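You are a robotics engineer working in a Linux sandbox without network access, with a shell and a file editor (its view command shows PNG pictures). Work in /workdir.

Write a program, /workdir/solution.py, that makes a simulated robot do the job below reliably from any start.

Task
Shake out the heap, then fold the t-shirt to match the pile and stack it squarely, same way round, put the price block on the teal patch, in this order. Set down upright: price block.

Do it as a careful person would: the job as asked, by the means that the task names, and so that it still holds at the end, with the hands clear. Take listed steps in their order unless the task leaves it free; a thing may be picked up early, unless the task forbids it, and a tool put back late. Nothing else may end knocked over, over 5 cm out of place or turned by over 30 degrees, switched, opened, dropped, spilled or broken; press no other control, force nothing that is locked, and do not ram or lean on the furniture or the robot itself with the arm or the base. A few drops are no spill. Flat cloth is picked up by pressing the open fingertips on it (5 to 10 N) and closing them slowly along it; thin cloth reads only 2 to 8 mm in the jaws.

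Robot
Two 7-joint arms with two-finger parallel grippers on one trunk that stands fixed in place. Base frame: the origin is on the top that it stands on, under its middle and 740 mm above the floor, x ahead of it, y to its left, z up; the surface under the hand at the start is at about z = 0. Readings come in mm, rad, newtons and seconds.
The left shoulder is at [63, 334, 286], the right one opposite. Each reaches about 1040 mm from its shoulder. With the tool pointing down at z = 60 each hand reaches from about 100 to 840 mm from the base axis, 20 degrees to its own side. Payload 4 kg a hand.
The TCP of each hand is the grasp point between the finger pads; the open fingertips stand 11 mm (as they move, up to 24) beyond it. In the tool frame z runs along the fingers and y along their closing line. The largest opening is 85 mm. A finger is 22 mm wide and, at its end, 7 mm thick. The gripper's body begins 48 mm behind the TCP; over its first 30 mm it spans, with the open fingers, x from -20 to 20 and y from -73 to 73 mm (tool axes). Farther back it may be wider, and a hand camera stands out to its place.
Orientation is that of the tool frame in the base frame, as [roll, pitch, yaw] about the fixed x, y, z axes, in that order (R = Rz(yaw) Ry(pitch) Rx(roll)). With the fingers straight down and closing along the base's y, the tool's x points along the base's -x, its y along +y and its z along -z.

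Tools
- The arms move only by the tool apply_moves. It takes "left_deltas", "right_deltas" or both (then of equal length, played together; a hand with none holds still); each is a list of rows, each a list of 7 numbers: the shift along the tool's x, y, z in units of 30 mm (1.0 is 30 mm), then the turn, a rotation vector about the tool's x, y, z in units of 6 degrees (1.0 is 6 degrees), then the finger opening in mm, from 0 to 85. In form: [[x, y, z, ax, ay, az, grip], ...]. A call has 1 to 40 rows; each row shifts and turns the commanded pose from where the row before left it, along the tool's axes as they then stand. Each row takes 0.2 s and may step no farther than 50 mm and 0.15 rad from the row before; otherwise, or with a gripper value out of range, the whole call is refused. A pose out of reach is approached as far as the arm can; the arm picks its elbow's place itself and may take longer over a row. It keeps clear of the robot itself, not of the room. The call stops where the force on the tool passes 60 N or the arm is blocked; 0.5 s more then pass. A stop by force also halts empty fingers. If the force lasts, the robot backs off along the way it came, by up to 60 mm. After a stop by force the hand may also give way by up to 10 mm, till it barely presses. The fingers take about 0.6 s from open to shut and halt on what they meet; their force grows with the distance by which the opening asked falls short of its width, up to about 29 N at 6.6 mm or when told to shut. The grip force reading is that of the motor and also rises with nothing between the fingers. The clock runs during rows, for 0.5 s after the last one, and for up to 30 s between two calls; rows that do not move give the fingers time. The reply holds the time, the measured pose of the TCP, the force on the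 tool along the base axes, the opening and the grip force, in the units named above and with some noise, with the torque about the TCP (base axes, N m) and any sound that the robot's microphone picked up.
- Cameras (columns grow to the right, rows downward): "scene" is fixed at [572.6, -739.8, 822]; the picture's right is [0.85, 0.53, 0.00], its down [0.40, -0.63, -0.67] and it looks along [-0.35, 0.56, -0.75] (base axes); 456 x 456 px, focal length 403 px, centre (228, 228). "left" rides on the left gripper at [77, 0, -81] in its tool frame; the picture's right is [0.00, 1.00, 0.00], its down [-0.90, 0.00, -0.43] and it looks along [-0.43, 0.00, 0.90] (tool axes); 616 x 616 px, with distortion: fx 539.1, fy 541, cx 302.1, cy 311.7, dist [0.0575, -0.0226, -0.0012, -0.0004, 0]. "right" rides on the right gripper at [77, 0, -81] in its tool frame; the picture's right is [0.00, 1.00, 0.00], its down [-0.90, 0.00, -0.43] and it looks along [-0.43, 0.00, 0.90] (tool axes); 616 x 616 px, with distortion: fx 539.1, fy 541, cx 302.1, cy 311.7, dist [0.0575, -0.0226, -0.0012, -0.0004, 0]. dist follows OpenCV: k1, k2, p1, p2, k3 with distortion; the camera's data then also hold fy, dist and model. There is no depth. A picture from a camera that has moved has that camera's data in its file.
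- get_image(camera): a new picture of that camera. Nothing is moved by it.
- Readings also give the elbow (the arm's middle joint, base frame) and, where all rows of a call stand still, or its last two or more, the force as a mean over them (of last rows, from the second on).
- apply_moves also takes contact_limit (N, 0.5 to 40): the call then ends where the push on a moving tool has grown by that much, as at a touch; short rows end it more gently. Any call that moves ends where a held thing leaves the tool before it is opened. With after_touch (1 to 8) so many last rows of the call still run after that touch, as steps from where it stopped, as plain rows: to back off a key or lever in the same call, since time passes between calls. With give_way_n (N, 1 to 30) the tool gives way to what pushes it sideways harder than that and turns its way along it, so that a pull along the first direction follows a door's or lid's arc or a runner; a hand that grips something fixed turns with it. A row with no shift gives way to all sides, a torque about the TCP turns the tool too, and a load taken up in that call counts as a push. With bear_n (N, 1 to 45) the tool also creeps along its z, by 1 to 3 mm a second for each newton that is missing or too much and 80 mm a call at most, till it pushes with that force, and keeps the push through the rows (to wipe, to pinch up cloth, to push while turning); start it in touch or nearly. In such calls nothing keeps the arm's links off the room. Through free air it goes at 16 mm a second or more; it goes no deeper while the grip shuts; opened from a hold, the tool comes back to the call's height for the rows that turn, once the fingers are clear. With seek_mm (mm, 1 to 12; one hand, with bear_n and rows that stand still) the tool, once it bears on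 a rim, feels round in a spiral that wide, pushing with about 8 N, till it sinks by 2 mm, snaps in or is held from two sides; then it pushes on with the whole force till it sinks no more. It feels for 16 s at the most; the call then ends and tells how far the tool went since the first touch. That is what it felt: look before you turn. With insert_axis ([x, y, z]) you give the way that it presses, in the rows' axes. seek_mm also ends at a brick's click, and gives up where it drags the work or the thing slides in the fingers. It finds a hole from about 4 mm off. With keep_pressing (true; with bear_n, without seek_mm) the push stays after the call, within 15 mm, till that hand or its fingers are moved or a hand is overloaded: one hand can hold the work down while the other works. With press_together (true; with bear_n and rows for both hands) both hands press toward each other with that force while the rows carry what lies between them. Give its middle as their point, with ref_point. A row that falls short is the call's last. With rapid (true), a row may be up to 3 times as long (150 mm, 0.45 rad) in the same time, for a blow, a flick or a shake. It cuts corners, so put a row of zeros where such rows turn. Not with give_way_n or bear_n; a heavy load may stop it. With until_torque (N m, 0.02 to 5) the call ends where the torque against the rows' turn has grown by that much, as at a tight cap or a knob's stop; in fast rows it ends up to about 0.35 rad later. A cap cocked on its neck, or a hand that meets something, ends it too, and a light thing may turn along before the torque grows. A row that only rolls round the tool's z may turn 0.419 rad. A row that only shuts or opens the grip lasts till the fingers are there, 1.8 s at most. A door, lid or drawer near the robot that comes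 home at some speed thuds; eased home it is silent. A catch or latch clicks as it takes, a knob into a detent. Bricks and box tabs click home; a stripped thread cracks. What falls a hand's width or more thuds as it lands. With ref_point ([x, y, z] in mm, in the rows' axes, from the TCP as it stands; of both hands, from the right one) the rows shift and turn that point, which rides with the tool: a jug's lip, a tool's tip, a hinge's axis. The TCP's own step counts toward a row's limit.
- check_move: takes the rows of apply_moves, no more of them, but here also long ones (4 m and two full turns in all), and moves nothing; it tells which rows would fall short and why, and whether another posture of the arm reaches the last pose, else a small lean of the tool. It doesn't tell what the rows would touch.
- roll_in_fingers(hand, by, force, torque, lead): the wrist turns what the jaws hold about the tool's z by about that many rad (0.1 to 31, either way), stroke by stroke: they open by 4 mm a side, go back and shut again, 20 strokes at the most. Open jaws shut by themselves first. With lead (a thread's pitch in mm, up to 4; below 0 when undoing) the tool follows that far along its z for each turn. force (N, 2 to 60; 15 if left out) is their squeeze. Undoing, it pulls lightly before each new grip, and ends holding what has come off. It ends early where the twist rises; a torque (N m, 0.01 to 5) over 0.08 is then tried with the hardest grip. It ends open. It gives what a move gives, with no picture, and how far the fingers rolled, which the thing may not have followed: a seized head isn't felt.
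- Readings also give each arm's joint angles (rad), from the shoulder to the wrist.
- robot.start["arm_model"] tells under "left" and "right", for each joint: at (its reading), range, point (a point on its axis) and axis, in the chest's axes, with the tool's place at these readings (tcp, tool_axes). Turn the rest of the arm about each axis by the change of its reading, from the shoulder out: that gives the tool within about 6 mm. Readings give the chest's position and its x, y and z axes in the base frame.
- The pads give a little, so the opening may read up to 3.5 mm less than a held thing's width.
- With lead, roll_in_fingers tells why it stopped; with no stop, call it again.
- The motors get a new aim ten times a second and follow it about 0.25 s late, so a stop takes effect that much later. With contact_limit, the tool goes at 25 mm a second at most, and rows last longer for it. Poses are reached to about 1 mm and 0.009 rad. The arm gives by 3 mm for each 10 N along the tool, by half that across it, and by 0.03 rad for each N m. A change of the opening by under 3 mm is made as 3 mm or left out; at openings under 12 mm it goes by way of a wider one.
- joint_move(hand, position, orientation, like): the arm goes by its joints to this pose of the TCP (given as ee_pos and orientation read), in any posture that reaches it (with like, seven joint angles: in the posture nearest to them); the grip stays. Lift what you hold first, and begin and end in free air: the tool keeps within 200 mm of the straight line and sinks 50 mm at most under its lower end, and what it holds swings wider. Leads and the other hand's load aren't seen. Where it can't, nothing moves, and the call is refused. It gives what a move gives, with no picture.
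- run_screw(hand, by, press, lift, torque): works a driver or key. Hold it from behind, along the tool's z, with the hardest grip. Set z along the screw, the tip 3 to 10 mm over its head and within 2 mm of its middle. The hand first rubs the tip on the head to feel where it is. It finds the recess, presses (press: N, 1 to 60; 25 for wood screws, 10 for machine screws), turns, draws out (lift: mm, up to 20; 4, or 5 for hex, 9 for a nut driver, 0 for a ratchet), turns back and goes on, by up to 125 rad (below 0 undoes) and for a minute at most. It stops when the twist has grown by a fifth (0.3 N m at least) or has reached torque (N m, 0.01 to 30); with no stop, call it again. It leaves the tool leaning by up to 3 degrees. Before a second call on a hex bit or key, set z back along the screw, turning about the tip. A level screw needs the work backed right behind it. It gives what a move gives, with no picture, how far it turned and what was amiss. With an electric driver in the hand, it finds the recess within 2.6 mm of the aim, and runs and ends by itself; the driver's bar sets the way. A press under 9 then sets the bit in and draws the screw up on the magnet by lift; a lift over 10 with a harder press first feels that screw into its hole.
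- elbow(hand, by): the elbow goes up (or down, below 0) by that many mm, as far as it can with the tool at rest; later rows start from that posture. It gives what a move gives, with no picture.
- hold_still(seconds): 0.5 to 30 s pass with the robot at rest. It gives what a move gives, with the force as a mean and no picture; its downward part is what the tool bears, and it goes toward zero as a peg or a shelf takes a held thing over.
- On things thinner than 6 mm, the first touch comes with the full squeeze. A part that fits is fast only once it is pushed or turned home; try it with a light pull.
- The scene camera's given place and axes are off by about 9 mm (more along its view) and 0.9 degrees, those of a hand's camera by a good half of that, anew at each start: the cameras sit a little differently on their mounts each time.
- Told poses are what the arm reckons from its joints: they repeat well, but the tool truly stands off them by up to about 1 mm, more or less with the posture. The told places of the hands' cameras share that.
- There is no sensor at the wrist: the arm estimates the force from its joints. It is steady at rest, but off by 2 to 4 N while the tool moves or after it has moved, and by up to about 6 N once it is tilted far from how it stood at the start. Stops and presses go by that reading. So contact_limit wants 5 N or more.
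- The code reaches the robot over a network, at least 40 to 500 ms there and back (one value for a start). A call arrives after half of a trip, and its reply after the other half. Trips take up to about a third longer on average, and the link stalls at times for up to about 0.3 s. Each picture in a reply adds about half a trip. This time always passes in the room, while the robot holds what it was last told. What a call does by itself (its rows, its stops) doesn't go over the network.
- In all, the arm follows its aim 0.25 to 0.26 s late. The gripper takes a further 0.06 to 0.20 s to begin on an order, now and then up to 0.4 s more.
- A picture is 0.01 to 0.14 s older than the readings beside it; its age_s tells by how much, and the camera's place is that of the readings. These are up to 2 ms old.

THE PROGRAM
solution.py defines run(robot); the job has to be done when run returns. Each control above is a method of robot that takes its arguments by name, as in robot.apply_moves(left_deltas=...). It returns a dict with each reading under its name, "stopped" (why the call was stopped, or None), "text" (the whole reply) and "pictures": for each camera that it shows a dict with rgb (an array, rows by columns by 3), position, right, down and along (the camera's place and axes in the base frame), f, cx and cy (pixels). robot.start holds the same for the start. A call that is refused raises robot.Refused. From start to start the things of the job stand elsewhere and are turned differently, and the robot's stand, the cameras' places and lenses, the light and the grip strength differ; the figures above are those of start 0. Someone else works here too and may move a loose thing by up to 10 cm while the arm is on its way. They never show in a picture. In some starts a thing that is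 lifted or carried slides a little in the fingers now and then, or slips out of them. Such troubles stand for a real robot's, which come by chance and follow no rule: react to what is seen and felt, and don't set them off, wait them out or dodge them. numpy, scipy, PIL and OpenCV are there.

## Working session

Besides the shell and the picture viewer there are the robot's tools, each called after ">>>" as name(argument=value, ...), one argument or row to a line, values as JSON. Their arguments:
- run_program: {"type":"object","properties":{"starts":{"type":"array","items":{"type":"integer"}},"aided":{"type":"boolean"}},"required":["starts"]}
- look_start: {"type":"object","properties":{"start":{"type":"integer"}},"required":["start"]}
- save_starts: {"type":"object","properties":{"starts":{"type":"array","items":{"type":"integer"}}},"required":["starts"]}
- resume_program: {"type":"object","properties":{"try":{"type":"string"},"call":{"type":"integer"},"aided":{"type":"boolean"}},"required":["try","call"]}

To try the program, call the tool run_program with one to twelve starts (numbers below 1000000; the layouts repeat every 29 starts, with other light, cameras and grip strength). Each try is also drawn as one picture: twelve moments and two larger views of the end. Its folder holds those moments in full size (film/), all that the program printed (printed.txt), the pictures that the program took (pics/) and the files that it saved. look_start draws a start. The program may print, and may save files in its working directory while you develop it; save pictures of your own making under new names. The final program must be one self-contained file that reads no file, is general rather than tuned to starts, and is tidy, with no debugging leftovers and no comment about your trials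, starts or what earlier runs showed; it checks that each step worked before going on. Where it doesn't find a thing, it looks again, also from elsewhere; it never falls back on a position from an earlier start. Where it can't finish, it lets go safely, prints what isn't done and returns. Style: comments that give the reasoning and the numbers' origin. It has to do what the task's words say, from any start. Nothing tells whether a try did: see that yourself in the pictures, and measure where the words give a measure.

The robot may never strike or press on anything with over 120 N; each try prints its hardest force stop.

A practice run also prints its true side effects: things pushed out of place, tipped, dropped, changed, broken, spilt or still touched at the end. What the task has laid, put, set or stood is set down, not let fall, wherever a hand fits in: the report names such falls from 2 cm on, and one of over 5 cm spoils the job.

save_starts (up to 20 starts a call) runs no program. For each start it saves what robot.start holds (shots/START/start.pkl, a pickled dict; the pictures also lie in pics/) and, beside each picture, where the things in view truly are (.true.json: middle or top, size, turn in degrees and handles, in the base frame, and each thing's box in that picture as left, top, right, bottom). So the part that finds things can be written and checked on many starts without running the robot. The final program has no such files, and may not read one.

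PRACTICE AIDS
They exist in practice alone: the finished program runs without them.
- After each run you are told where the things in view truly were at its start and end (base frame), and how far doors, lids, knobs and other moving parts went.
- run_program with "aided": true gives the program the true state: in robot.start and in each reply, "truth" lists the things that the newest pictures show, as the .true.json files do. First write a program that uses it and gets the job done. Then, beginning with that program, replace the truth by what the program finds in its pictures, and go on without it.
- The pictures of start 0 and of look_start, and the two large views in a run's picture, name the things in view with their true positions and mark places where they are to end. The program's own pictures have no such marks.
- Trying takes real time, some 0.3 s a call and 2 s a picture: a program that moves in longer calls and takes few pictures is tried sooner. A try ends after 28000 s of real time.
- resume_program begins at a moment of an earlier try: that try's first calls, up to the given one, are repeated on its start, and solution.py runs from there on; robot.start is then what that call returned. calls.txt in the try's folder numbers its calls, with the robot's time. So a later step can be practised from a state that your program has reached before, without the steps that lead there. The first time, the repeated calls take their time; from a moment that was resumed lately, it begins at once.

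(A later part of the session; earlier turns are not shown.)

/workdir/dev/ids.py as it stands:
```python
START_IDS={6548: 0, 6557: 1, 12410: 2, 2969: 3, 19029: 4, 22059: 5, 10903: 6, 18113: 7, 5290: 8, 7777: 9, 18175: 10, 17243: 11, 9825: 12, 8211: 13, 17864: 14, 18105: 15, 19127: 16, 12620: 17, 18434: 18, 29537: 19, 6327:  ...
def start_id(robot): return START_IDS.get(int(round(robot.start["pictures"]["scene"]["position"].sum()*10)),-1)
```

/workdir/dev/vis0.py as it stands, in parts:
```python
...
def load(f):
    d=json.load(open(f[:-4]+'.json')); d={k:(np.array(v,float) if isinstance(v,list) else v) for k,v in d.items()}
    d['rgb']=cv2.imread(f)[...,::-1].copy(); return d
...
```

```bash
cd /workdir; cat dev/p4_fold.py
```

```text
    # ----- folding

    def turn_over(self, grips, targets, landing, wipe=0.0, strictness=0.8):
        """Carry the gripped edge over to its targets. A fold rolls on at the lightest pull but never
        back, so the path stays under the 45 degree slope that ends at the target."""
        inward = unit(sum(targets[hand] - grips[hand][0] for hand in grips))
        held = self.pinch_edge(grips, 10 * inward, strictness)
        # A grip that had to be taken farther in ends that much sooner.
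        ways = {hand: targets[hand] + grips[hand][0] - 2 * held[hand][0] for hand in grips}
        far = min(np.linalg.norm(way) for way in ways.values())
        top = max(0.8 * far - 20, 5) / 1.7
        for done, z in ((top, landing + 10 + 0.9 * top), (far - 12, landing + 2), (far, landing)):
            self.carry({hand: held[hand][0] + done / far * ways[hand] for hand in grips}, z, 32)
        self.release(grips, wipe * inward if wipe else None)

    @staticmethod
    def flopped(body, view, side):
        """Whether a sleeve lies doubled back on top: it is short, and its cuff casts shadows."""
        up, across = np.moveaxis(body.own(MAP_XY), -1, 0)
        shade = view.light[body.shape & (up > 240) & (side * across > 150) & (distance_to(~body.shape) > 7)]
        return ((side * across[body.shape]).max() < 222 and len(shade) > 0
                and np.median(shade) - np.percentile(shade, 3) > 0.17)

    def brush_out(self, body, side):
        """Rake a sleeve that has flopped onto the back outward, just above the flat cloth."""
        arms, z = self.arms, 7.5
        start = np.array([*body.place(295, side * 105), z])
        pose = best_together({"right": arms.pinch_poses("right", start, body.up, 0.8)})["right"]
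        self.travel({"left": self.rest("left"), "right": shifted(pose, z=CLEAR - TIP)}, PINCH_OPENING)
        arms.to({"right": shifted(pose, z=40)}).to({"right": pose}, step=20)
        for across, z in ((205, z), (250, z + 8), (260, 100)):
            self.carry({"right": body.place(295, side * across)}, z, 25)
        arms.play()

    def open_sleeves(self, body, view):
        for _ in range(2):
            flopped = [side for side in (1, -1) if self.flopped(body, view, side)]
            if not flopped:
                break
            for side in flopped:
                self.brush_out(body, side)
            shape, view = self.find_shirt()
            body = Body(shape, body.place(0, 100), body.place(0, -100))
        if not body.lies_open(view):
            raise Trouble("the shirt no longer lies open")
        return body

    def fold_sleeve(self, body, side):
        """Mirror the sleeve's tip in the line of the fold; the whole side follows it."""
        outward, opt = side * left_of(body.up), self.opt
        end = furthest(body.shape, outward + 0.15 * body.up, lambda p: body.own(p)[:, 0] > 230)
        point = middle(body.shape & (np.linalg.norm(MAP_XY - (end - 18 * outward), axis=-1) < 26))
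        point += outward * ((end - point) @ outward - 12)
        up, across = body.own(point)
        target = body.place(up + opt["shift"], side * (self.pile[3] + 3 + opt["slack"]) - across)
        self.turn_over({"right": (point, outward)}, {"right": target}, *((12, 20) if side == 1 else opt["land"]))

    def fold_corner(self, body, shape, side):
        """The hem's corner lags behind the sleeve: it either flips back outward or curls into a roll.
        Tells whether it had to be brought in."""
        outward = side * left_of(body.up)
        tip = furthest(shape, outward - 0.2 * body.up, lambda p: body.own(p)[:, 0] < 130)
        up, across = body.own(tip) * [1, side]
        if across < self.pile[3] / 2 + 5:
            return False
        if up > 22 and across > 112:
            target = body.place(16, side * self.opt["hem"])
            self.turn_over({"right": (tip - 13 * outward, outward)}, {"right": target}, 14, self.opt["cwipe"])
        else:
            edge = side * self.edges(body, shape, 15, 35)[side < 0]
            point = body.place(25, side * (edge - 11))
            self.turn_over({"right": (point, outward)}, {"right": point - max(1.6 * (edge - 70), 35) * outward}, 14)
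        return True

    def fold_sides(self, body, leeway):
        """Fold both sides onto the back, to the pile's width."""
        for side in (1, -1):
            self.fold_sleeve(body, side)
        shape, _ = self.find_shirt()
        for _ in range(2):
            if any([self.fold_corner(body, shape, side) for side in (1, -1)]):
                shape, _ = self.find_shirt()
        for low in (20, 110, 200, 330):
            left, right = self.edges(body, shape, low, low + 40)
            if max(left, -right) > self.pile[3] / 2 + 20 + leeway:
                raise Trouble("the sides are not folded in")
        return shape

    @staticmethod
    def edges(body, shape, low, high):
        """How far across the left and the right edge lie, between two heights of the body."""
        up, across = body.own(outline(shape)).T
        across = across[(up > low) & (up < high)]
        if len(across) < 8 or np.ptp(across) < 90:
            raise Trouble("the folded shirt has lost its shape")
        centre = (across.max() + across.min()) / 2
        return np.percentile(across[across > centre + 40], 75), np.percentile(across[across < centre - 40], 25)

    def near_grips(self, body, shape, half, inset, closing):
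        """Two grips at the end toward the robot, this far from its middle."""
        up, across = body.own(outline(shape)).T
        centre, grips = np.mean(self.edges(body, shape, up.min() + 30, up.min() + 60)), {}
        for hand, lane in zip(HANDS, (centre + half, centre - half)):
            edge = up[np.abs(across - lane) < 8]
            if not len(edge):
                raise Trouble("the folded shirt has lost its shape")
            grips[hand] = body.place(edge.min() + inset, lane), closing
        return grips

    def fold_across(self, body, shape, leeway):
        """Bring the hem up to just below the collar."""
        half, inset, closing = (62, 22, left_of(body.up)) if self.opt["v1"] == "y" else (52, 12, body.up)
        centre = np.mean(self.edges(body, shape, 300, 370))
        top = self.opt["top"] + 22 - inset
        targets = {hand: body.place(top, centre + side * half) for hand, side in zip(HANDS, (1, -1))}
        self.turn_over(self.near_grips(body, shape, half, inset, closing), targets, 18, strictness=0.5)
        shape, _ = self.find_shirt()
        length, width = np.ptp(body.own(outline(shape)), axis=0)
        if length > self.pile[2] + 35 + leeway or width > self.pile[3] + 45 + leeway:
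            raise Trouble("the shirt is not folded in half")
        return shape

    # ----- stacking

    def look_at_pile(self, height):
        for distance, yaw in ((490, 130), (570, 130), (540, 200)):
            view = self.look("left", self.pile[0], distance, height, yaw)
            for shape in view.garments():
                if value_at(shape, self.pile[0]) and view.whole(shape):
                    return shape, view
        raise Trouble("the pile is not to be seen")

    def measure_pile(self):
        """It may have been nudged since it was first seen."""
        shape, view = self.look_at_pile(PILE_RIM)
        self.pile = find_pile(view) or self.pile
        self.pile_print = find_print(view, shape) or self.pile_print

    def stack(self, body, shape):
        """Take the packet by its closed fold, which keeps it shut, and turn it over onto the pile."""
        for opening in (60, 70, 80):
            # One finger lands on the table 12 mm before the fold. All eight layers read 6 mm or more;
            # with less, a side flap is not caught and would fall open.
            grips = self.near_grips(body, shape, self.opt["half"], opening / 2 - 12, body.up)
            self.pinch(grips, 0.8, 14, opening)
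            if min(self.arms.width(hand) for hand in HANDS) > (5.8 if opening < 80 else 3):
                return self.lay_on_pile(grips, body.up)
            self.release(HANDS)
            shape, _ = self.find_shirt()
        raise Trouble("the fingers get no hold of the packet")

    def lay_on_pile(self, grips, forward):
        start = (grips["left"][0] + grips["right"][0]) / 2
        half = np.linalg.norm(grips["left"][0] - start)
        centre, along, length, _ = self.pile
        hanging, z = 220, self.held_at("left")[2]

        def line(place, forward):
            return {hand: place + side * half * left_of(forward) for hand, side in zip(HANDS, (1, -1))}

        high = PILE_TOP + hanging + 45
        last = centre + (length / 2 - 14) * along
        first = last - (hanging + 15) * along
        self.on_pile = True
        self.carry(line(start + 0.4 * hanging * forward, forward), z + 0.65 * hanging, 32)
        self.carry(line(start + 0.7 * hanging * forward, forward), high, 32)
        self.carry(line(first, along), high)
        self.arms.fingers(HANDS, 0, 0, 0, 0, 0).play()  # a second for the swinging to die down
        self.check_hold(HANDS)
        for back, z in ((hanging + 15, hanging + 12), (110, 115), (20, 32), (0, 18)):
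            self.carry(line(last - back * along, along), PILE_TOP + z, 25)
        self.release(HANDS)

    def stack_faults(self):
        """By how many mm the stacked shirt exceeds each of its limits."""
        shape, view = self.look_at_pile(PILE_TOP + 14)
        centre, along, length, width = self.pile
        length, width = length + 9, width + 7  # the pile is that much larger below its rounded top
        axes = np.array([along, left_of(along)]).T
        ahead, across = ((outline(shape) - centre) @ axes).T
        sides = [side * across[(side * across > 50) & (np.abs(ahead) < length / 2 - 25)] for side in (1, -1)]
        fold = ahead[(ahead > 50) & (np.abs(across) < width / 2 - 15)]
        faults = {"size": max(abs(np.ptp(ahead) - length), abs(np.ptp(across) - width)) - 25,
                  "edges": max(np.abs(ahead).max() - length / 2, np.abs(across).max() - width / 2) - 25,
                  "sticking out": max(edge.max() - np.median(edge) for edge in (*sides, fold)) - 15,
                  "collar": 100}
        printed = find_print(view, shape)
        if printed and self.pile_print:
            # The collar lies 130 mm from the print, so it swings that far as the print turns.
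            shift = (printed[0] - self.pile_print[0]) @ axes
            aside = shift[1] - 130 * np.sin(np.radians(printed[1] - self.pile_print[1]))
            faults["collar"] = max(abs(aside - (across.max() + across.min()) / 2) - 22, abs(shift[0] + 5) - 25)
        return faults

    def fold_and_stack(self):
        """A stack that is not neat is taken off again. At first it has to keep well within its limits."""
        for margin in (3, 3, 0, 0, 0, -20):
            try:
                body = self.open_sleeves(*self.shake_out())
                shape = self.fold_across(body, self.fold_sides(body, -margin), -margin)
                self.measure_pile()
                self.stack(body, shape)
                faults = self.stack_faults()
            except Trouble:
                self.let_go()
                continue
            if max(faults.values()) < -margin:
                return
        raise Hopeless("the shirt is not stacked neatly")
```

```bash
cd /workdir; cat dev/p5_run.py dev/e11.py dev/tail_log.py dev/tail_dev.py dev/build.sh; wc dev/ids.py
```

```text
    # ----- the price block

    def set_block(self):
        patch = self.seek(find_patch, "teal patch", BOARD_TOP, self.pile[0] + 120 * self.pile[1], 420)
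        near = patch[0] + 150 * left_of(self.pile[1])
        for _ in range(6):
            near, along = self.seek(find_block, "price block", BLOCK_TOP, near, 480)
            yaw = (bearing(along) - 10) % 180 + 100
            block = find_block(self.look("left", near, 270, BLOCK_TOP, yaw))
            if block is None:
                continue
            # The patch is 12 mm wider than the block on each side.
            if np.linalg.norm(block[0] - patch[0]) < 7 and abs(block[1] @ patch[1]) > 0.98:
                return
            try:
                self.move_block(block, patch)
                near = patch[0]
            except Trouble:
                self.arms.fingers(["left"], 72, 72, 72).play()
        raise Trouble("the price block is not on the teal patch")

    def move_block(self, block, patch):
        """Take the block by its ends and carry it just clear of the board, where a slip does no harm."""
        arms = self.arms
        yaw = (bearing(block[1]) - 10) % 180 + 100
        turn = (bearing(patch[1]) - bearing(block[1]) + 90) % 180 - 90
        height = BLOCK_TOP - 3  # the fingertips then end 10 mm above the table

        def at(place, z, yaw, tilt):
            return np.array([*place, z, yaw, *(tilt * heading(yaw))])

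        # The tool keeps one tilt throughout, so that the block stays upright.
        def cost(tilt):
            ends = at(block[0], height, yaw, tilt), at(patch[0], height, yaw + turn, tilt)
            return 5 * sum(arms.strain("left", end[:3], end[3], end[4:]) for end in ends) + abs(tilt)

        tilt = min(range(-30, 31, 2), key=cost)
        arms.to({"left": at(block[0], BLOCK_TOP + 30, yaw, tilt)}, 72).play()
        arms.to({"left": at(block[0], height, yaw, tilt)}, step=5).play(guarded=True, contact_limit=8)
        if arms.pose["left"][2] > height + 5:
            raise Trouble("the fingers met something")
        arms.fingers(["left"], 56, 48, 40, 40).play()
        if not 44 < arms.width("left") < 54:
            raise Trouble("the block is not in the fingers")
        # Round the pile: first out to the patch's distance, then sideways.
        corner = block[0] + self.pile[1] * max(0, (patch[0] - block[0]) @ self.pile[1])
        for place, heading_then in ((block[0], yaw), (corner, yaw), (patch[0], yaw + turn)):
            arms.to({"left": at(place, height + BOARD_TOP + 10, heading_then, tilt)}, step=25)
        arms.play()
        arms.to({"left": at(patch[0], height - 1, yaw + turn, tilt)}, step=1.5).play(guarded=True, contact_limit=6)
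        arms.fingers(["left"], 50, 60, 72, 72).to({"left": shifted(arms.end["left"], z=70)}, step=25).play()


K='shift slack land hem cwipe v1 half'.split()
P,Q=(14,0),(24,20)
G=[(12,8),(4,4),(20,12)]
STARTS=[0,1,2,3,4,5,7,8,11,12,21,24]
def variant(i,n):
    j=i+5*n
    return dict(zip(K,(*G[(i+n)%3],(Q,Q,P)[(i//3+2*n)%3],(14,28)[(i//2+n)%2],(18,18,0)[(j//2)%3],'yx'[(i+n)%2],(48,66)[(i//3+n+i%2*(i//6))%2])),top=398)
class DevJob2(DevJob):
    n=0
    def check_hold(s,hands):
        import sys
        if sys._getframe(1).f_code.co_name=='lay_on_pile': s.scene('hanging'); print(' hang',[s.arms.width(h) for h in HANDS])
        super().check_hold(hands)
    def shake(s,hands): Job.shake(s,hands)
    def let_go(s):
        import sys
        e=sys.exc_info()[1]; print(' trouble',s.robot.n,f'v{s.k}',e); log('   == TROUBLE',e,_tb.format_exc(limit=-4)); super().let_go()
    def shake_out(s):
        if s.n>=2 or _time.time()-_T0>5000: raise Hopeless('enough')
        b,v=super().shake_out(); s.opt=variant(s.i,s.n); s.n+=1
        print('open',f'v{s.k}',int(_time.time()-_T0),I([b.width,b.length]),*s.opt.values()); return b,v
    def fold_across(s,body,shape,leeway):
        print(' strip',f'v{s.k}',[I(s.edges(body,shape,u,u+40)) for u in (20,110,200,330)])
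        shape=super().fold_across(body,shape,leeway); print(' packet',I(np.ptp(body.own(outline(shape)),axis=0))); return shape
    def look_at_pile(s,height):
        s.seen=super().look_at_pile(height); return s.seen
    def stack_faults(s):
        f=super().stack_faults(); shape,v=s.seen
        cv2.imwrite(f'top{s.n}.png',crop(v,s.pile[0],170,scale=2.5)); _pk.dump((v.picture,v.grey,s.pile,s.pile_print,s.robot.truth),open(f'top{s.n}.pkl','wb'))
        print(' faults',I(f.values())); s.scene('end')
        if s.n<2 and _time.time()-_T0<4500: f['forced']=100
        return f
def run(robot):
    r=Proxy(robot); job=DevJob2(r); job.limit=7000
    job.i=STARTS.index(start_id(robot))
    try:
        job.survey(); _pk.dump(job.state(),open('state.pkl','wb'))
        log('   == pile',I(job.pile[0]),round(bearing(job.pile[1]),1),I(job.pile[2:]),'spot',I(job.spot),'edge',job.edge)
        try: job.fold_and_stack()
        except Hopeless as e: print(e)
        job.set_block(); print('block set')
    except (Exception,Late) as e:
        print('ended',r.n,repr(e)); log(_tb.format_exc())


# ======================= development only =======================
import time as _time, os as _os
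_T0 = _time.time()
def log(*a):
    with open('log.txt', 'a') as f: print(*a, file=f)
def I(v): return [int(round(float(x))) for x in v]
class Proxy:
    def __init__(s, r):
        s.r, s.start, s.Refused, s.n, s.truth, s.pics = r, r.start, r.Refused, 0, r.start.get('truth'), 0
    def thing(s, name):
        return [t for t in s.truth or [] if name in t['name']]
    def __getattr__(s, name):
        def call(**kw):
            import sys
            who = [f.f_code.co_name for f in (sys._getframe(k) for k in range(1, 6) if k < len(__import__('inspect').stack(0)))
                   if f.f_code.co_name not in ('_call', 'play')][:2]
            rep = getattr(s.r, name)(**kw)
            if name != 'check_move': s.n += 1
            n = len(kw.get('left_deltas') or kw.get('right_deltas') or [])
            o = {k: v for k, v in kw.items() if 'deltas' not in k and k not in ('position','orientation','like')}
            parts = []
            if 'left_ee_pos' in rep:
                for h in HANDS:
                    if h + '_deltas' in kw or name != 'apply_moves':
                        a = Arms.__new__(Arms); a.pose = {}; a._take(rep)
                        parts.append(f"{h[0].upper()}{I(a.pose[h])} f{I(rep[h + '_force'])} w={rep[h + '_gripper_width']} e{int(rep[h + '_elbow'][2])}")
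            extra = [l[:160] for l in rep.get('text', '').split('\n') if l and ':' not in l[:26] and 'allow a turn' not in l and not l.startswith('stopped') and l != 'taken' and 'so far' not in l]
            log(f"#{s.n} [{_time.time() - _T0:4.0f}s t={rep.get('time')}] {'<'.join(who)} {n or name} {o or ''} {(rep.get('stopped') or '')[:90]}", *parts, *extra)
            if rep.get('truth'):
                s.truth = rep['truth']
                for t in s.truth:
                    if 'neck' in t and name == 'get_image':
                        log('      ', [I(c) for c in t['own_corners']], 'neck', I(t['neck']), 'open', t['lies_open'], 'top', t['top_z'])
            return rep
        return call

import traceback as _tb, pickle as _pk
def crop(view,centre,half,marks=(),shape=None,scale=1.5):
    im=np.clip(view.rgb,0,255).astype(np.uint8)[...,::-1]
    i,j=((np.array(centre)-MAP_CORNER)/CELL).astype(int); h=int(half/CELL)
    im=np.pad(im,((h,h),(h,h),(0,0)))[i:i+2*h,j:j+2*h]; im=cv2.resize(im,None,fx=scale,fy=scale,interpolation=cv2.INTER_CUBIC)
    px=lambda p:tuple(int(v) for v in (((np.array(p[:2])-MAP_CORNER)/CELL-[i-h,j-h]+.5)*scale)[::-1])
    for p,d in marks:
        cv2.line(im,px(p-18*d),px(p+18*d),(0,0,255),1,cv2.LINE_AA); cv2.circle(im,px(p),2,(0,0,255),-1)
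    return im[::-1,::-1].copy()
class Late(BaseException): pass
class DevJob(Job):
    k=0; last=None; limit=5000; opt={}
    def save(s,tag,marks=()):
        view,c,k=s.last; cv2.imwrite(f'v{k:02d}.png',crop(view,c,330,marks))
    def find_shirt(s,*a,**k):
        shape,view=super().find_shirt(*a,**k)
        s.k+=1; s.last=view,s.shirt_at.copy(),s.k; s.save('')
        _pk.dump((view.picture,view.grey,np.packbits(shape)),open(f'v{s.k:02d}.pkl','wb'))
        log(f'   == v{s.k:02d} area {area(shape):.0f} at {I(s.shirt_at)} whole {view.whole(shape)}'); s.marks=[]
        if _time.time()-_T0>s.limit: raise Late()
        return shape,view
    def pinch(s,grips,*a,**k):
        s.marks=getattr(s,'marks',[])+list(grips.values())
        if s.last: s.save('',s.marks)
        log('   == pinch',{h:(I(p),I([bearing(d)])) for h,(p,d) in grips.items()})
        return super().pinch(grips,*a,**k)
    def scene(s,tag):
        p=s.robot.get_image(camera='scene')['pictures']['scene']
        cv2.imwrite(f's{s.robot.n:03d}_{tag}.png',p['rgb'][...,::-1])
    def shake(s,hands):
        super().shake(hands); s.scene('shaken')
    def state(s):
        return {k:getattr(s,k) for k in ('grey','mount','pile','spot','edge','shirt_at')}
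    def top(s,tag):
        v=s.look('left',s.pile[0],480,60.); cv2.imwrite(tag+'.png',crop(v,s.pile[0],200,scale=2.5))
        _pk.dump((v.picture,v.grey),open(tag+'.pkl','wb'))
        v=s.look('right',s.pile[0],480,60.); _pk.dump((v.picture,v.grey),open(tag+'r.pkl','wb'))
#!/bin/sh
cd /workdir/dev; cat p0_head.py p1_motion.py p2_vision.py p2b_things.py p3_job.py p4_fold.py p5_run.py "$@" > ../solution.py
  2  84 539 dev/ids.py
```

```bash
cd /workdir; cat dev/mont.py dev/sheet.py dev/zoom.py; ls runs/016_start0 | head -80; python3 dev/mont.py 4 400 runs/016_start{0,1,2,3,4,5,7,8,11,21,24}/top1.png runs/016_start3/top2.png
```

```text
import sys,cv2,numpy as np,os
def mont(files,out,cols=3,size=600):
    ims=[]
    for f in files:
        im=cv2.imread(f); s=size/max(im.shape[:2]); im=cv2.resize(im,None,fx=s,fy=s,interpolation=cv2.INTER_AREA if s<1 else cv2.INTER_CUBIC)
        cv2.putText(im,'/'.join(f.split('/')[1:2]+[os.path.basename(f)[:-4]]),(4,14),0,0.45,(0,0,255),1,cv2.LINE_AA); ims.append(im)
    H=max(i.shape[0] for i in ims); W=max(i.shape[1] for i in ims); cols=min(cols,len(ims))
    M=np.zeros((H*((len(ims)+cols-1)//cols),W*cols,3),np.uint8)
    for k,i in enumerate(ims): M[H*(k//cols):H*(k//cols)+i.shape[0],W*(k%cols):W*(k%cols)+i.shape[1]]=i
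    cv2.imwrite(out,M)
if __name__=='__main__': mont(sys.argv[3:],'/workdir/tmp/m.png',int(sys.argv[1]),int(sys.argv[2]))
import sys,glob,cv2,numpy as np
# sheet.py RUN SIZE COLS start[:from-to]...
run,size,cols=sys.argv[1],int(sys.argv[2]),int(sys.argv[3]); rows=[]
for a in sys.argv[4:]:
    s,_,rg=a.partition(':'); fs=sorted(glob.glob(f'/workdir/runs/{run}_start{s}/v[0-9]*.png'))+sorted(glob.glob(f'/workdir/runs/{run}_start{s}/top*.png'))
    if rg: lo,hi=[int(x) if x else None for x in rg.split(',')]; fs=fs[lo:hi]
    ims=[]
    for f in fs:
        im=cv2.resize(cv2.imread(f),(size,size),interpolation=cv2.INTER_AREA); cv2.putText(im,s+' '+f.split('/')[-1][:-4],(3,13),0,0.45,(255,0,0),1,cv2.LINE_AA); ims.append(im)
    while len(ims)%cols: ims.append(np.zeros((size,size,3),np.uint8))
    rows+=[np.hstack(ims[i:i+cols]) for i in range(0,len(ims),cols)]
cv2.imwrite('/workdir/tmp/m.png',np.vstack(rows))
exec(open('/workdir/dev/off.py').read())
import pickle
# zoom.py COLS HALF SCALE run/start/k ...
ims=[]
for a in sys.argv[4:]:
    run,s,k=a.split('/'); d=f'/workdir/runs/{run}_start{s}/'
    t=pickle.load(open(d+(f'v{int(k):02d}' if k.isdigit() else k)+'.pkl','rb')); v=View(t[0],t[1],4. if k.isdigit() else 60.)
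    if len(t)>2: sh=np.unpackbits(t[2])[:MAP_SHAPE[0]*MAP_SHAPE[1]].reshape(MAP_SHAPE)>0; c=MAP_XY[sh]; c=(c.min(0)+c.max(0))/2
    else: c=pickle.load(open(d+'state.pkl','rb'))['pile'][0]
    h=int(sys.argv[2]); sc=float(sys.argv[3]); im=crop(v,c,h,scale=sc)
    for g in range(-200,201,50):
        p=int((h+g)/CELL*sc); cv2.line(im,(p,0),(p,6),(255,0,0)); cv2.line(im,(0,p),(6,p),(255,0,0)); cv2.line(im,(p,im.shape[0]-7),(p,im.shape[0]),(255,0,0))
    ims.append(label(im,a))
sheet(ims,int(sys.argv[1]))
calls.txt
film
film.png
log.txt
pics
printed.txt
s125_hanging.png
s129_end.png
solution.py
state.pkl
top1.pkl
top1.png
v01.pkl
v01.png
v02.pkl
v02.png
v03.pkl
v03.png
v04.pkl
v04.png
v05.pkl
v05.png
v06.pkl
v06.png
v07.pkl
v07.png
v08.pkl
v08.png
v09.pkl
v09.png
v10.pkl
v10.png
v11.pkl
v11.png
v12.pkl
v12.png
v13.pkl
v13.png
v14.pkl
v14.png
v15.pkl
v15.png
v16.pkl
v16.png
v17.pkl
v17.png
v18.pkl
v18.png
```

View /workdir/tmp/m.png

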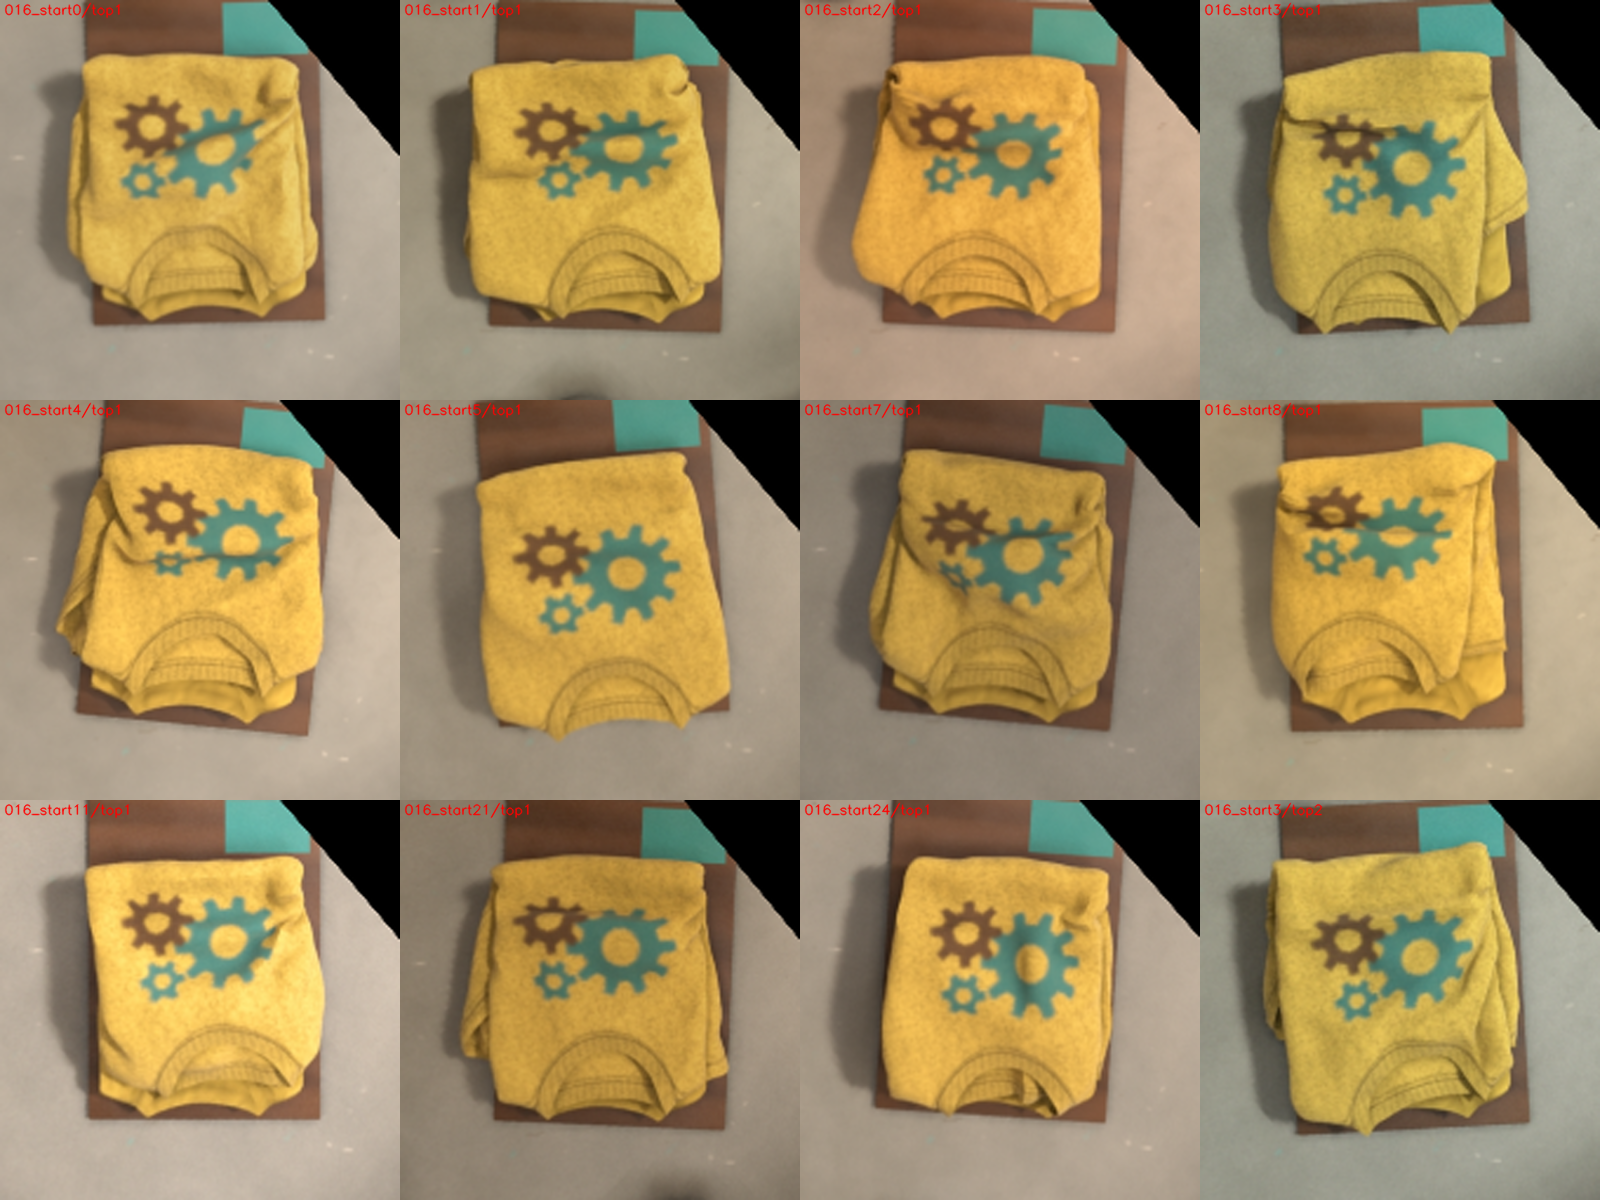

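```bash
cd /workdir; python3 dev/sheet.py 016 220 8 12 0:6, 2:6, ; for s in 0 2 3 7 8 11 12 21; do echo -n "$s: "; grep -E "open|trouble|ended" runs/016_start$s/printed.txt | tr '\n' '|'; echo; done
```

```text
0: open v6 1469 [317, 431] 12 8 (24, 20) 14 18 y 48 398|ended 208 Late()|
2: open v6 1349 [319, 437] 20 12 (24, 20) 28 18 y 48 398|ended 219 Late()|
3: open v6 1473 [318, 434] 12 8 (24, 20) 28 18 x 66 398|open v15 5671 [312, 437] 4 4 (24, 20) 14 18 y 48 398|
7: open v6 1375 [320, 443] 12 8 (14, 0) 28 18 y 48 398|ended 229 Late()|
8: open v6 1397 [317, 438] 4 4 (14, 0) 28 18 x 66 398|ended 224 Late()|
11: open v6 1424 [318, 432] 20 12 (14, 0) 14 18 y 48 398|ended 211 Late()|
12:  trouble 143 v13 the left hand fell short|open v19 6096 [317, 438] 12 8 (24, 20) 14 18 x 48 398|ended 221 Late()|
21: open v6 1345 [319, 421] 4 4 (24, 20) 28 0 y 66 398|ended 220 Late()|
```

View /workdir/tmp/m.png

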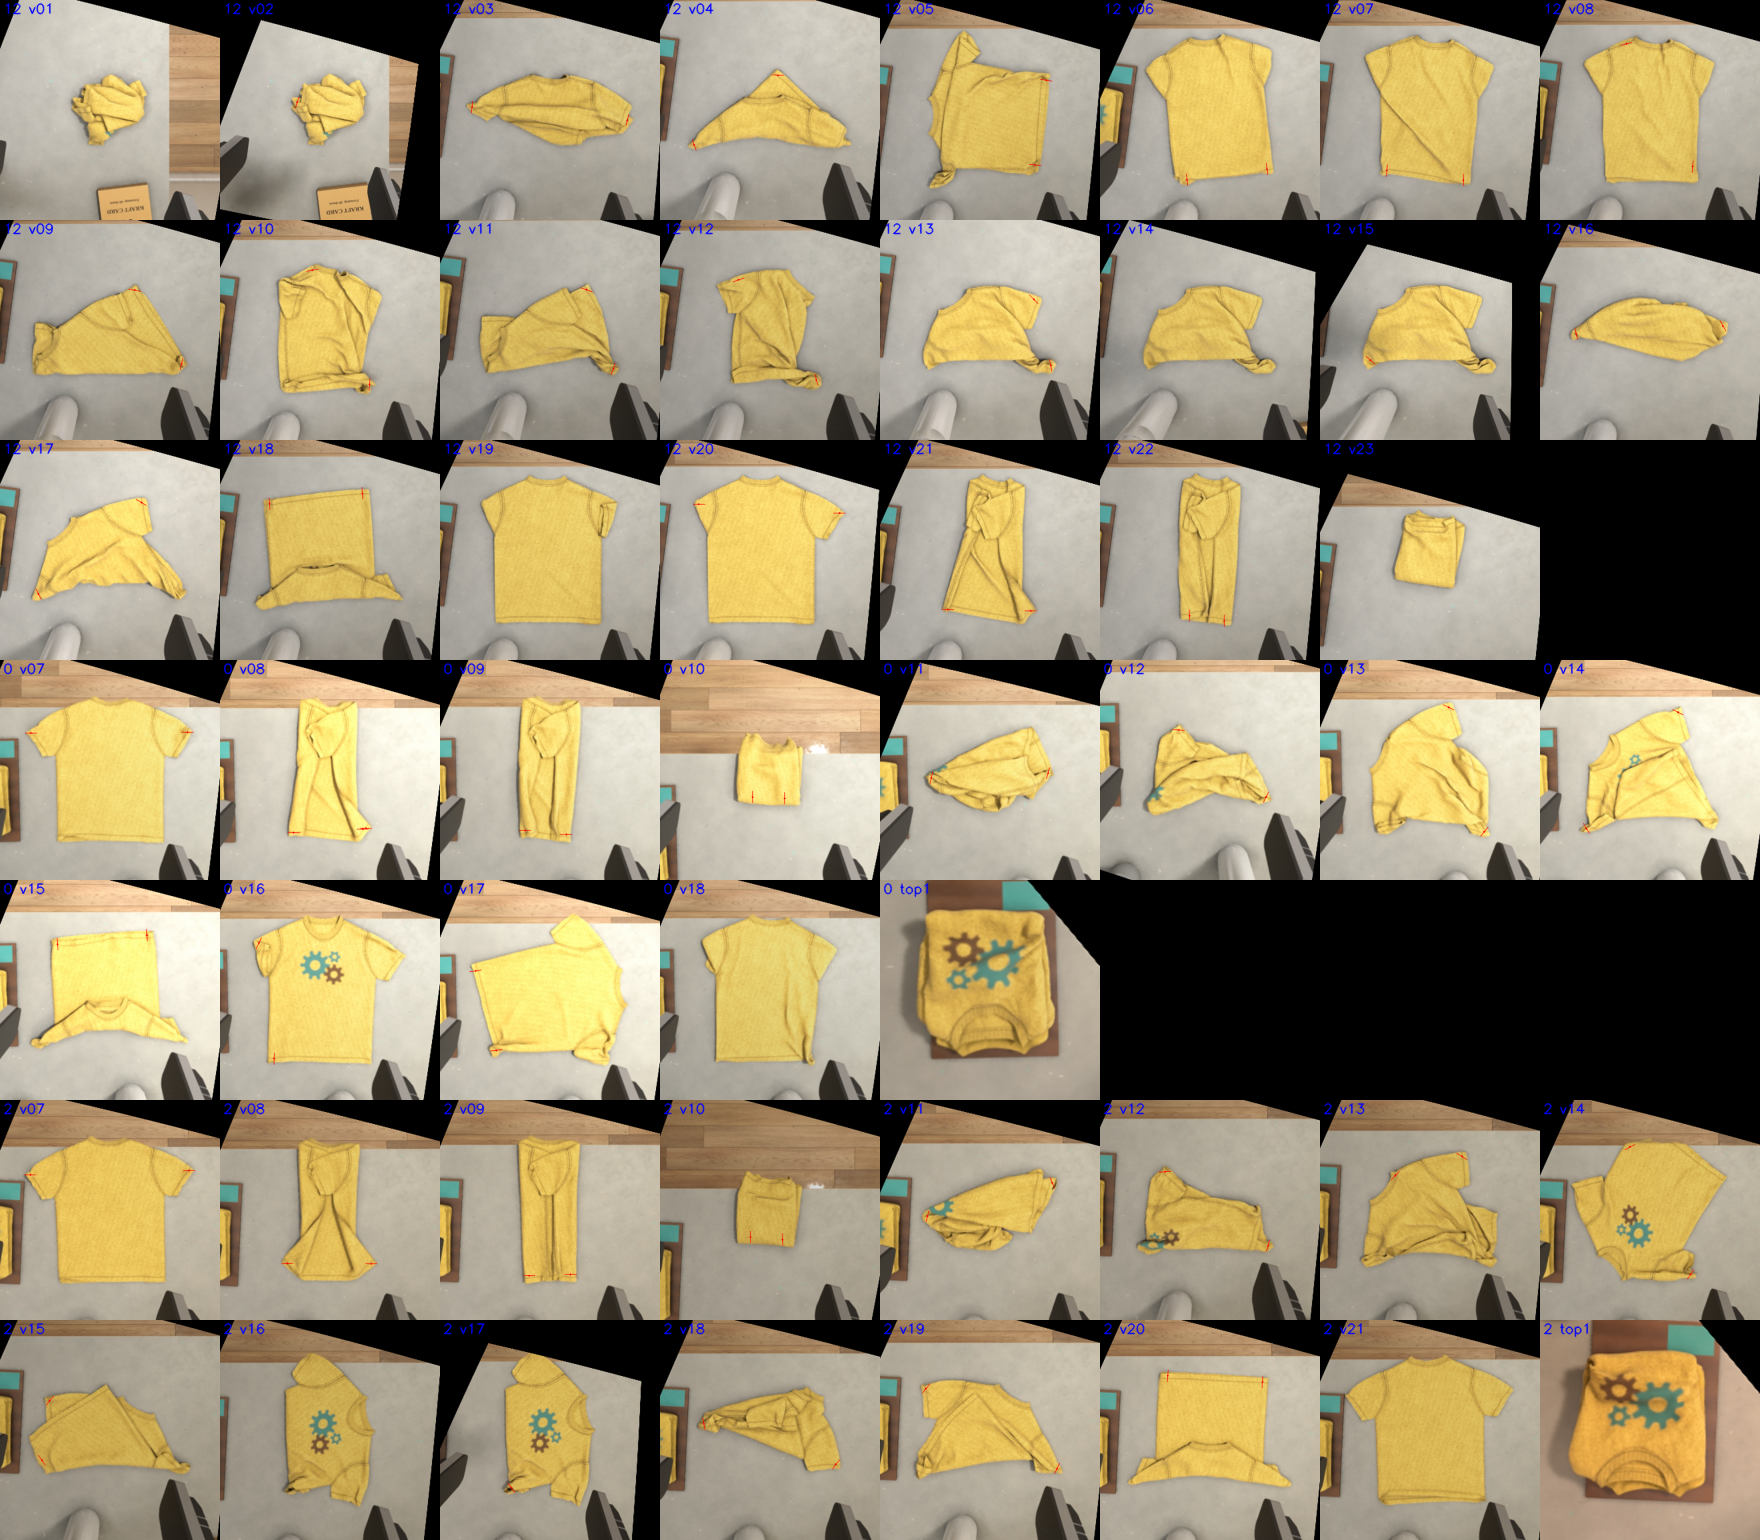

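```bash
cd /workdir; python3 - <<'E'
import pickle,glob
for s in (0,1,2,3,4,5,7,8,11,21,24):
    t=pickle.load(open(f'runs/016_start{s}/top1.pkl','rb'))
    tr=t[4]
    if s==0:
        for x in tr: print({k:v for k,v in x.items() if k not in('box',)})
    for x in tr:
        if 'neck' in x: print(s,x['name'],x.get('top_z'),x.get('size'),x.get('middle'),x['lies_open'])
E
for s in 5 24; do grep -n -A16 "lay_on_pile<stack" runs/016_start$s/log.txt | grep -v "^[0-9]*-       " | cut -c1-220 | head -24; done
```

```text
{'name': 'rumpled yellow t-shirt', 'centre': [379.0, 124.0, 62.0], 'corners': [[454.0, 35.0, 82.0], [457.0, 215.0, 66.0], [276.0, 209.0, 58.0], [286.0, 23.0, 51.0]], 'top_z': 95.0, 'own_corners': [[276.0, 42.0, 56.0], [286.0, 202.0, 51.0], [353.0, 99.0, 65.0], [366.0, 167.0, 52.0]], 'lies_open': 0.27, 'neck': [266.0, 119.0, 49.0]}
{'name': 'price block', 'centre': [568.0, 192.0, 17.0], 'size': [50.0, 26.0, 34.0], 'yaw': 85.0, 'tilt': 0, 'foot_top_z': [0.0, 34.0]}
{'name': 'teal patch', 'top': [497.0, 63.0, 6.0], 'size': [80.0, 50.0], 'yaw': 91.0}
{'name': 'folded yellow t-shirt', 'centre': [344.0, 122.0, 37.0], 'size': [189.0, 229.0, 21.0], 'yaw': 92.0, 'tilt': 0, 'foot_top_z': [27.0, 48.0]}
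{'name': 'folded yellow t-shirt', 'centre': [336.0, 119.0, 16.0], 'size': [189.0, 229.0, 21.0], 'yaw': 91.0, 'tilt': 0, 'foot_top_z': [4.0, 28.0]}
0 rumpled yellow t-shirt 95.0 None None 0.27
1 rumpled yellow t-shirt 86.0 None None 0.29
2 rumpled yellow t-shirt 94.0 None None 0.27
3 rumpled yellow t-shirt 90.0 None None 0.3
4 rumpled yellow t-shirt 89.0 None None 0.29
5 rumpled yellow t-shirt 90.0 None None 0.31
7 rumpled yellow t-shirt 102.0 None None 0.26
8 rumpled yellow t-shirt 92.0 None None 0.25
11 rumpled yellow t-shirt 93.0 None None 0.24
21 rumpled yellow t-shirt 88.0 None None 0.29
24 rumpled yellow t-shirt 87.0 None None 0.27
```

```bash
cd /workdir; python3 dev/mont.py 4 456 runs/016_start{0,4,5,8,11,24}/s*_{hanging,end}.png; python3 - <<'E'
import cv2,glob,numpy as np
ims=[]
for s in (0,4,5,8,11,24):
    for t in('hanging','end'):
        f=sorted(glob.glob(f'/workdir/runs/016_start{s}/s*_{t}.png'))[0]; im=cv2.imread(f); ims.append(im)
cv2.imwrite('/workdir/tmp/m.png',np.vstack([np.hstack(ims[i:i+4]) for i in (0,4,8)]))
E
```

```text
(no output)
```

View /workdir/tmp/m.png

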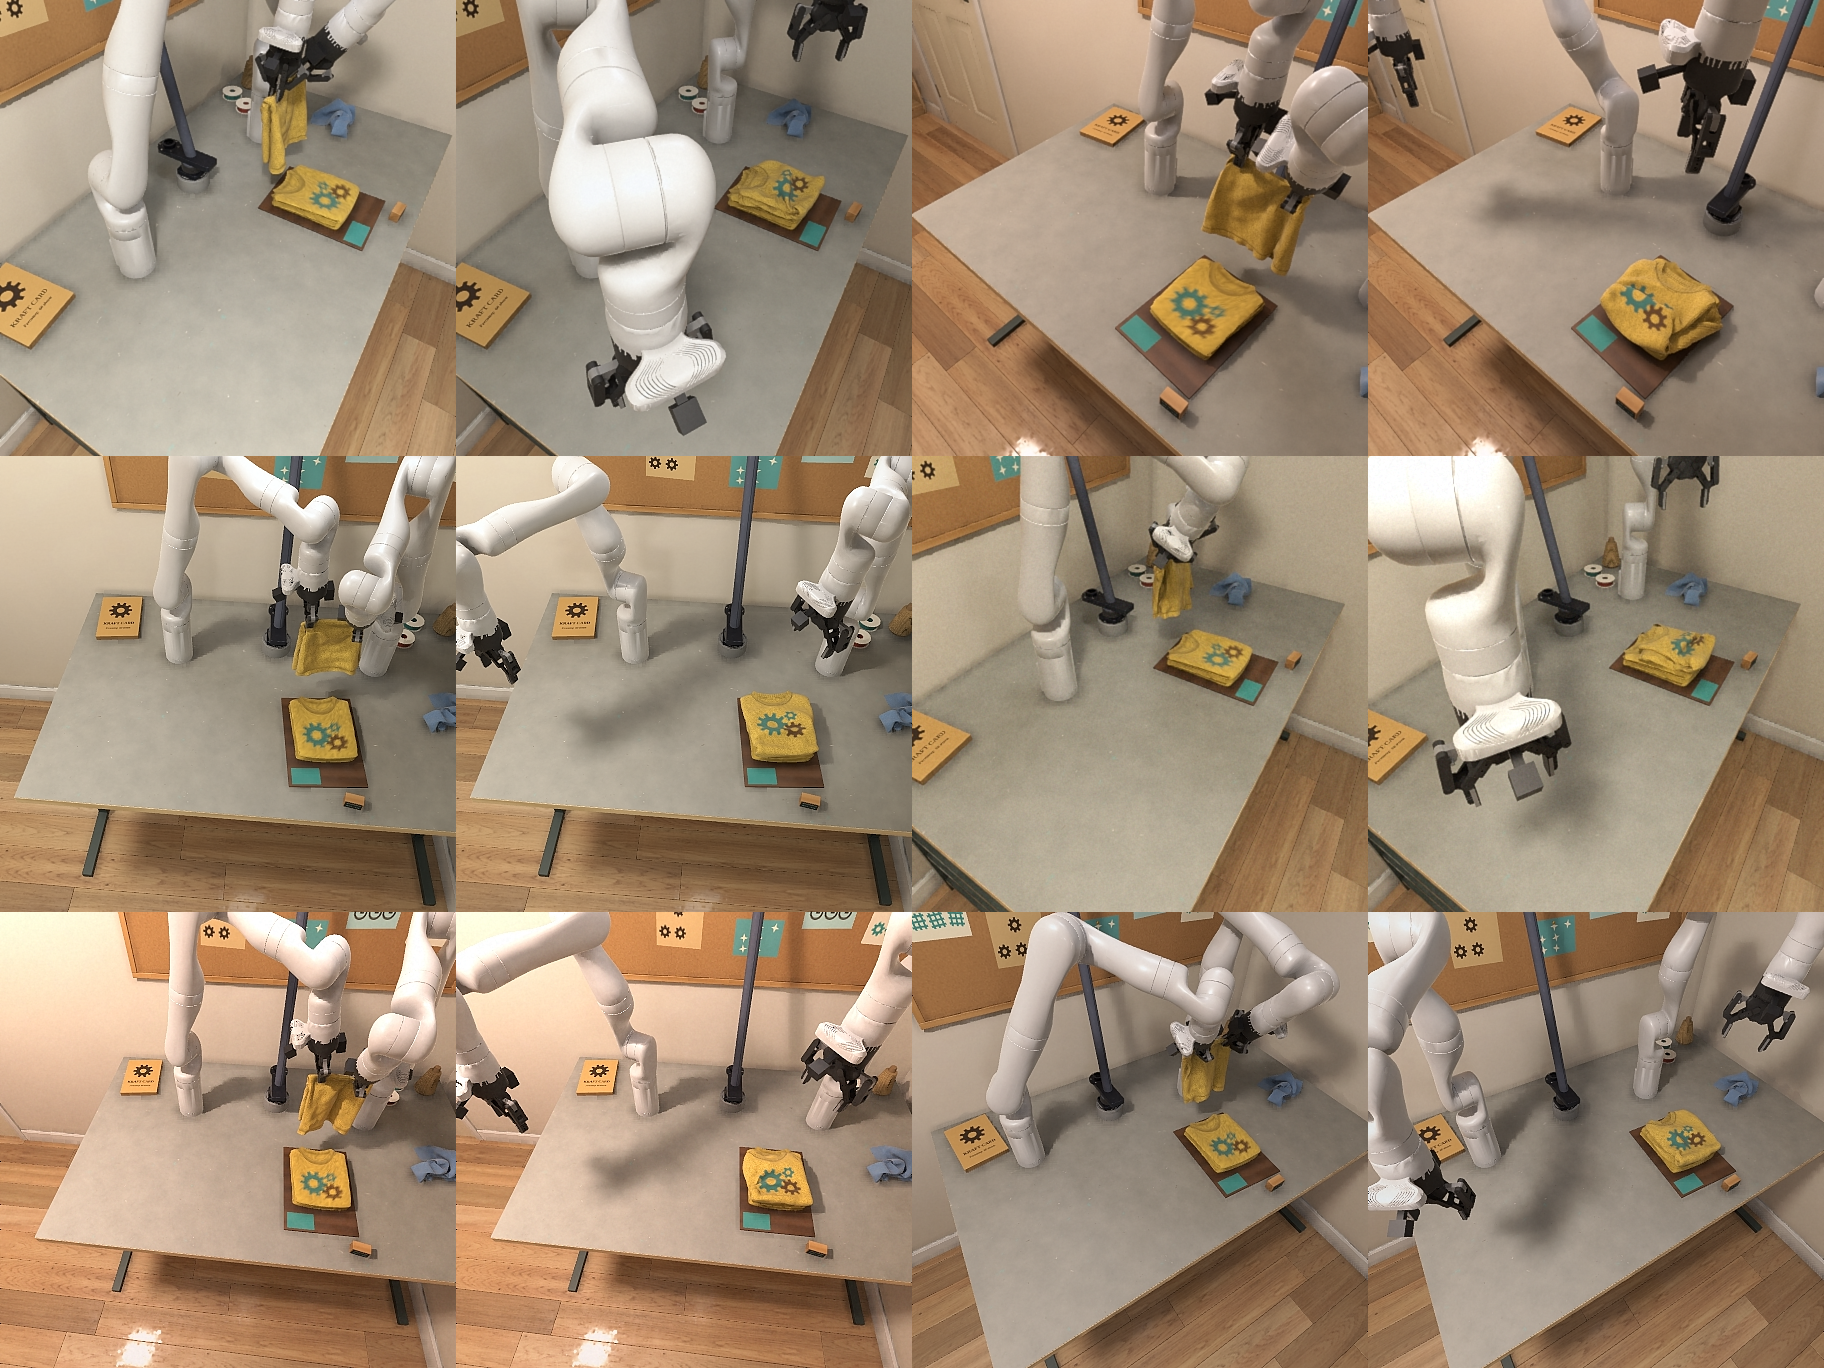

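```bash
cd /workdir; for s in 5 24; do grep -n "^#\|==" runs/016_start$s/log.txt | grep -A26 "pinch<stack" | cut -d: -f2- | cut -c1-200 | tail -n +1 | head -44; echo; done
```

```text
(no output)
```

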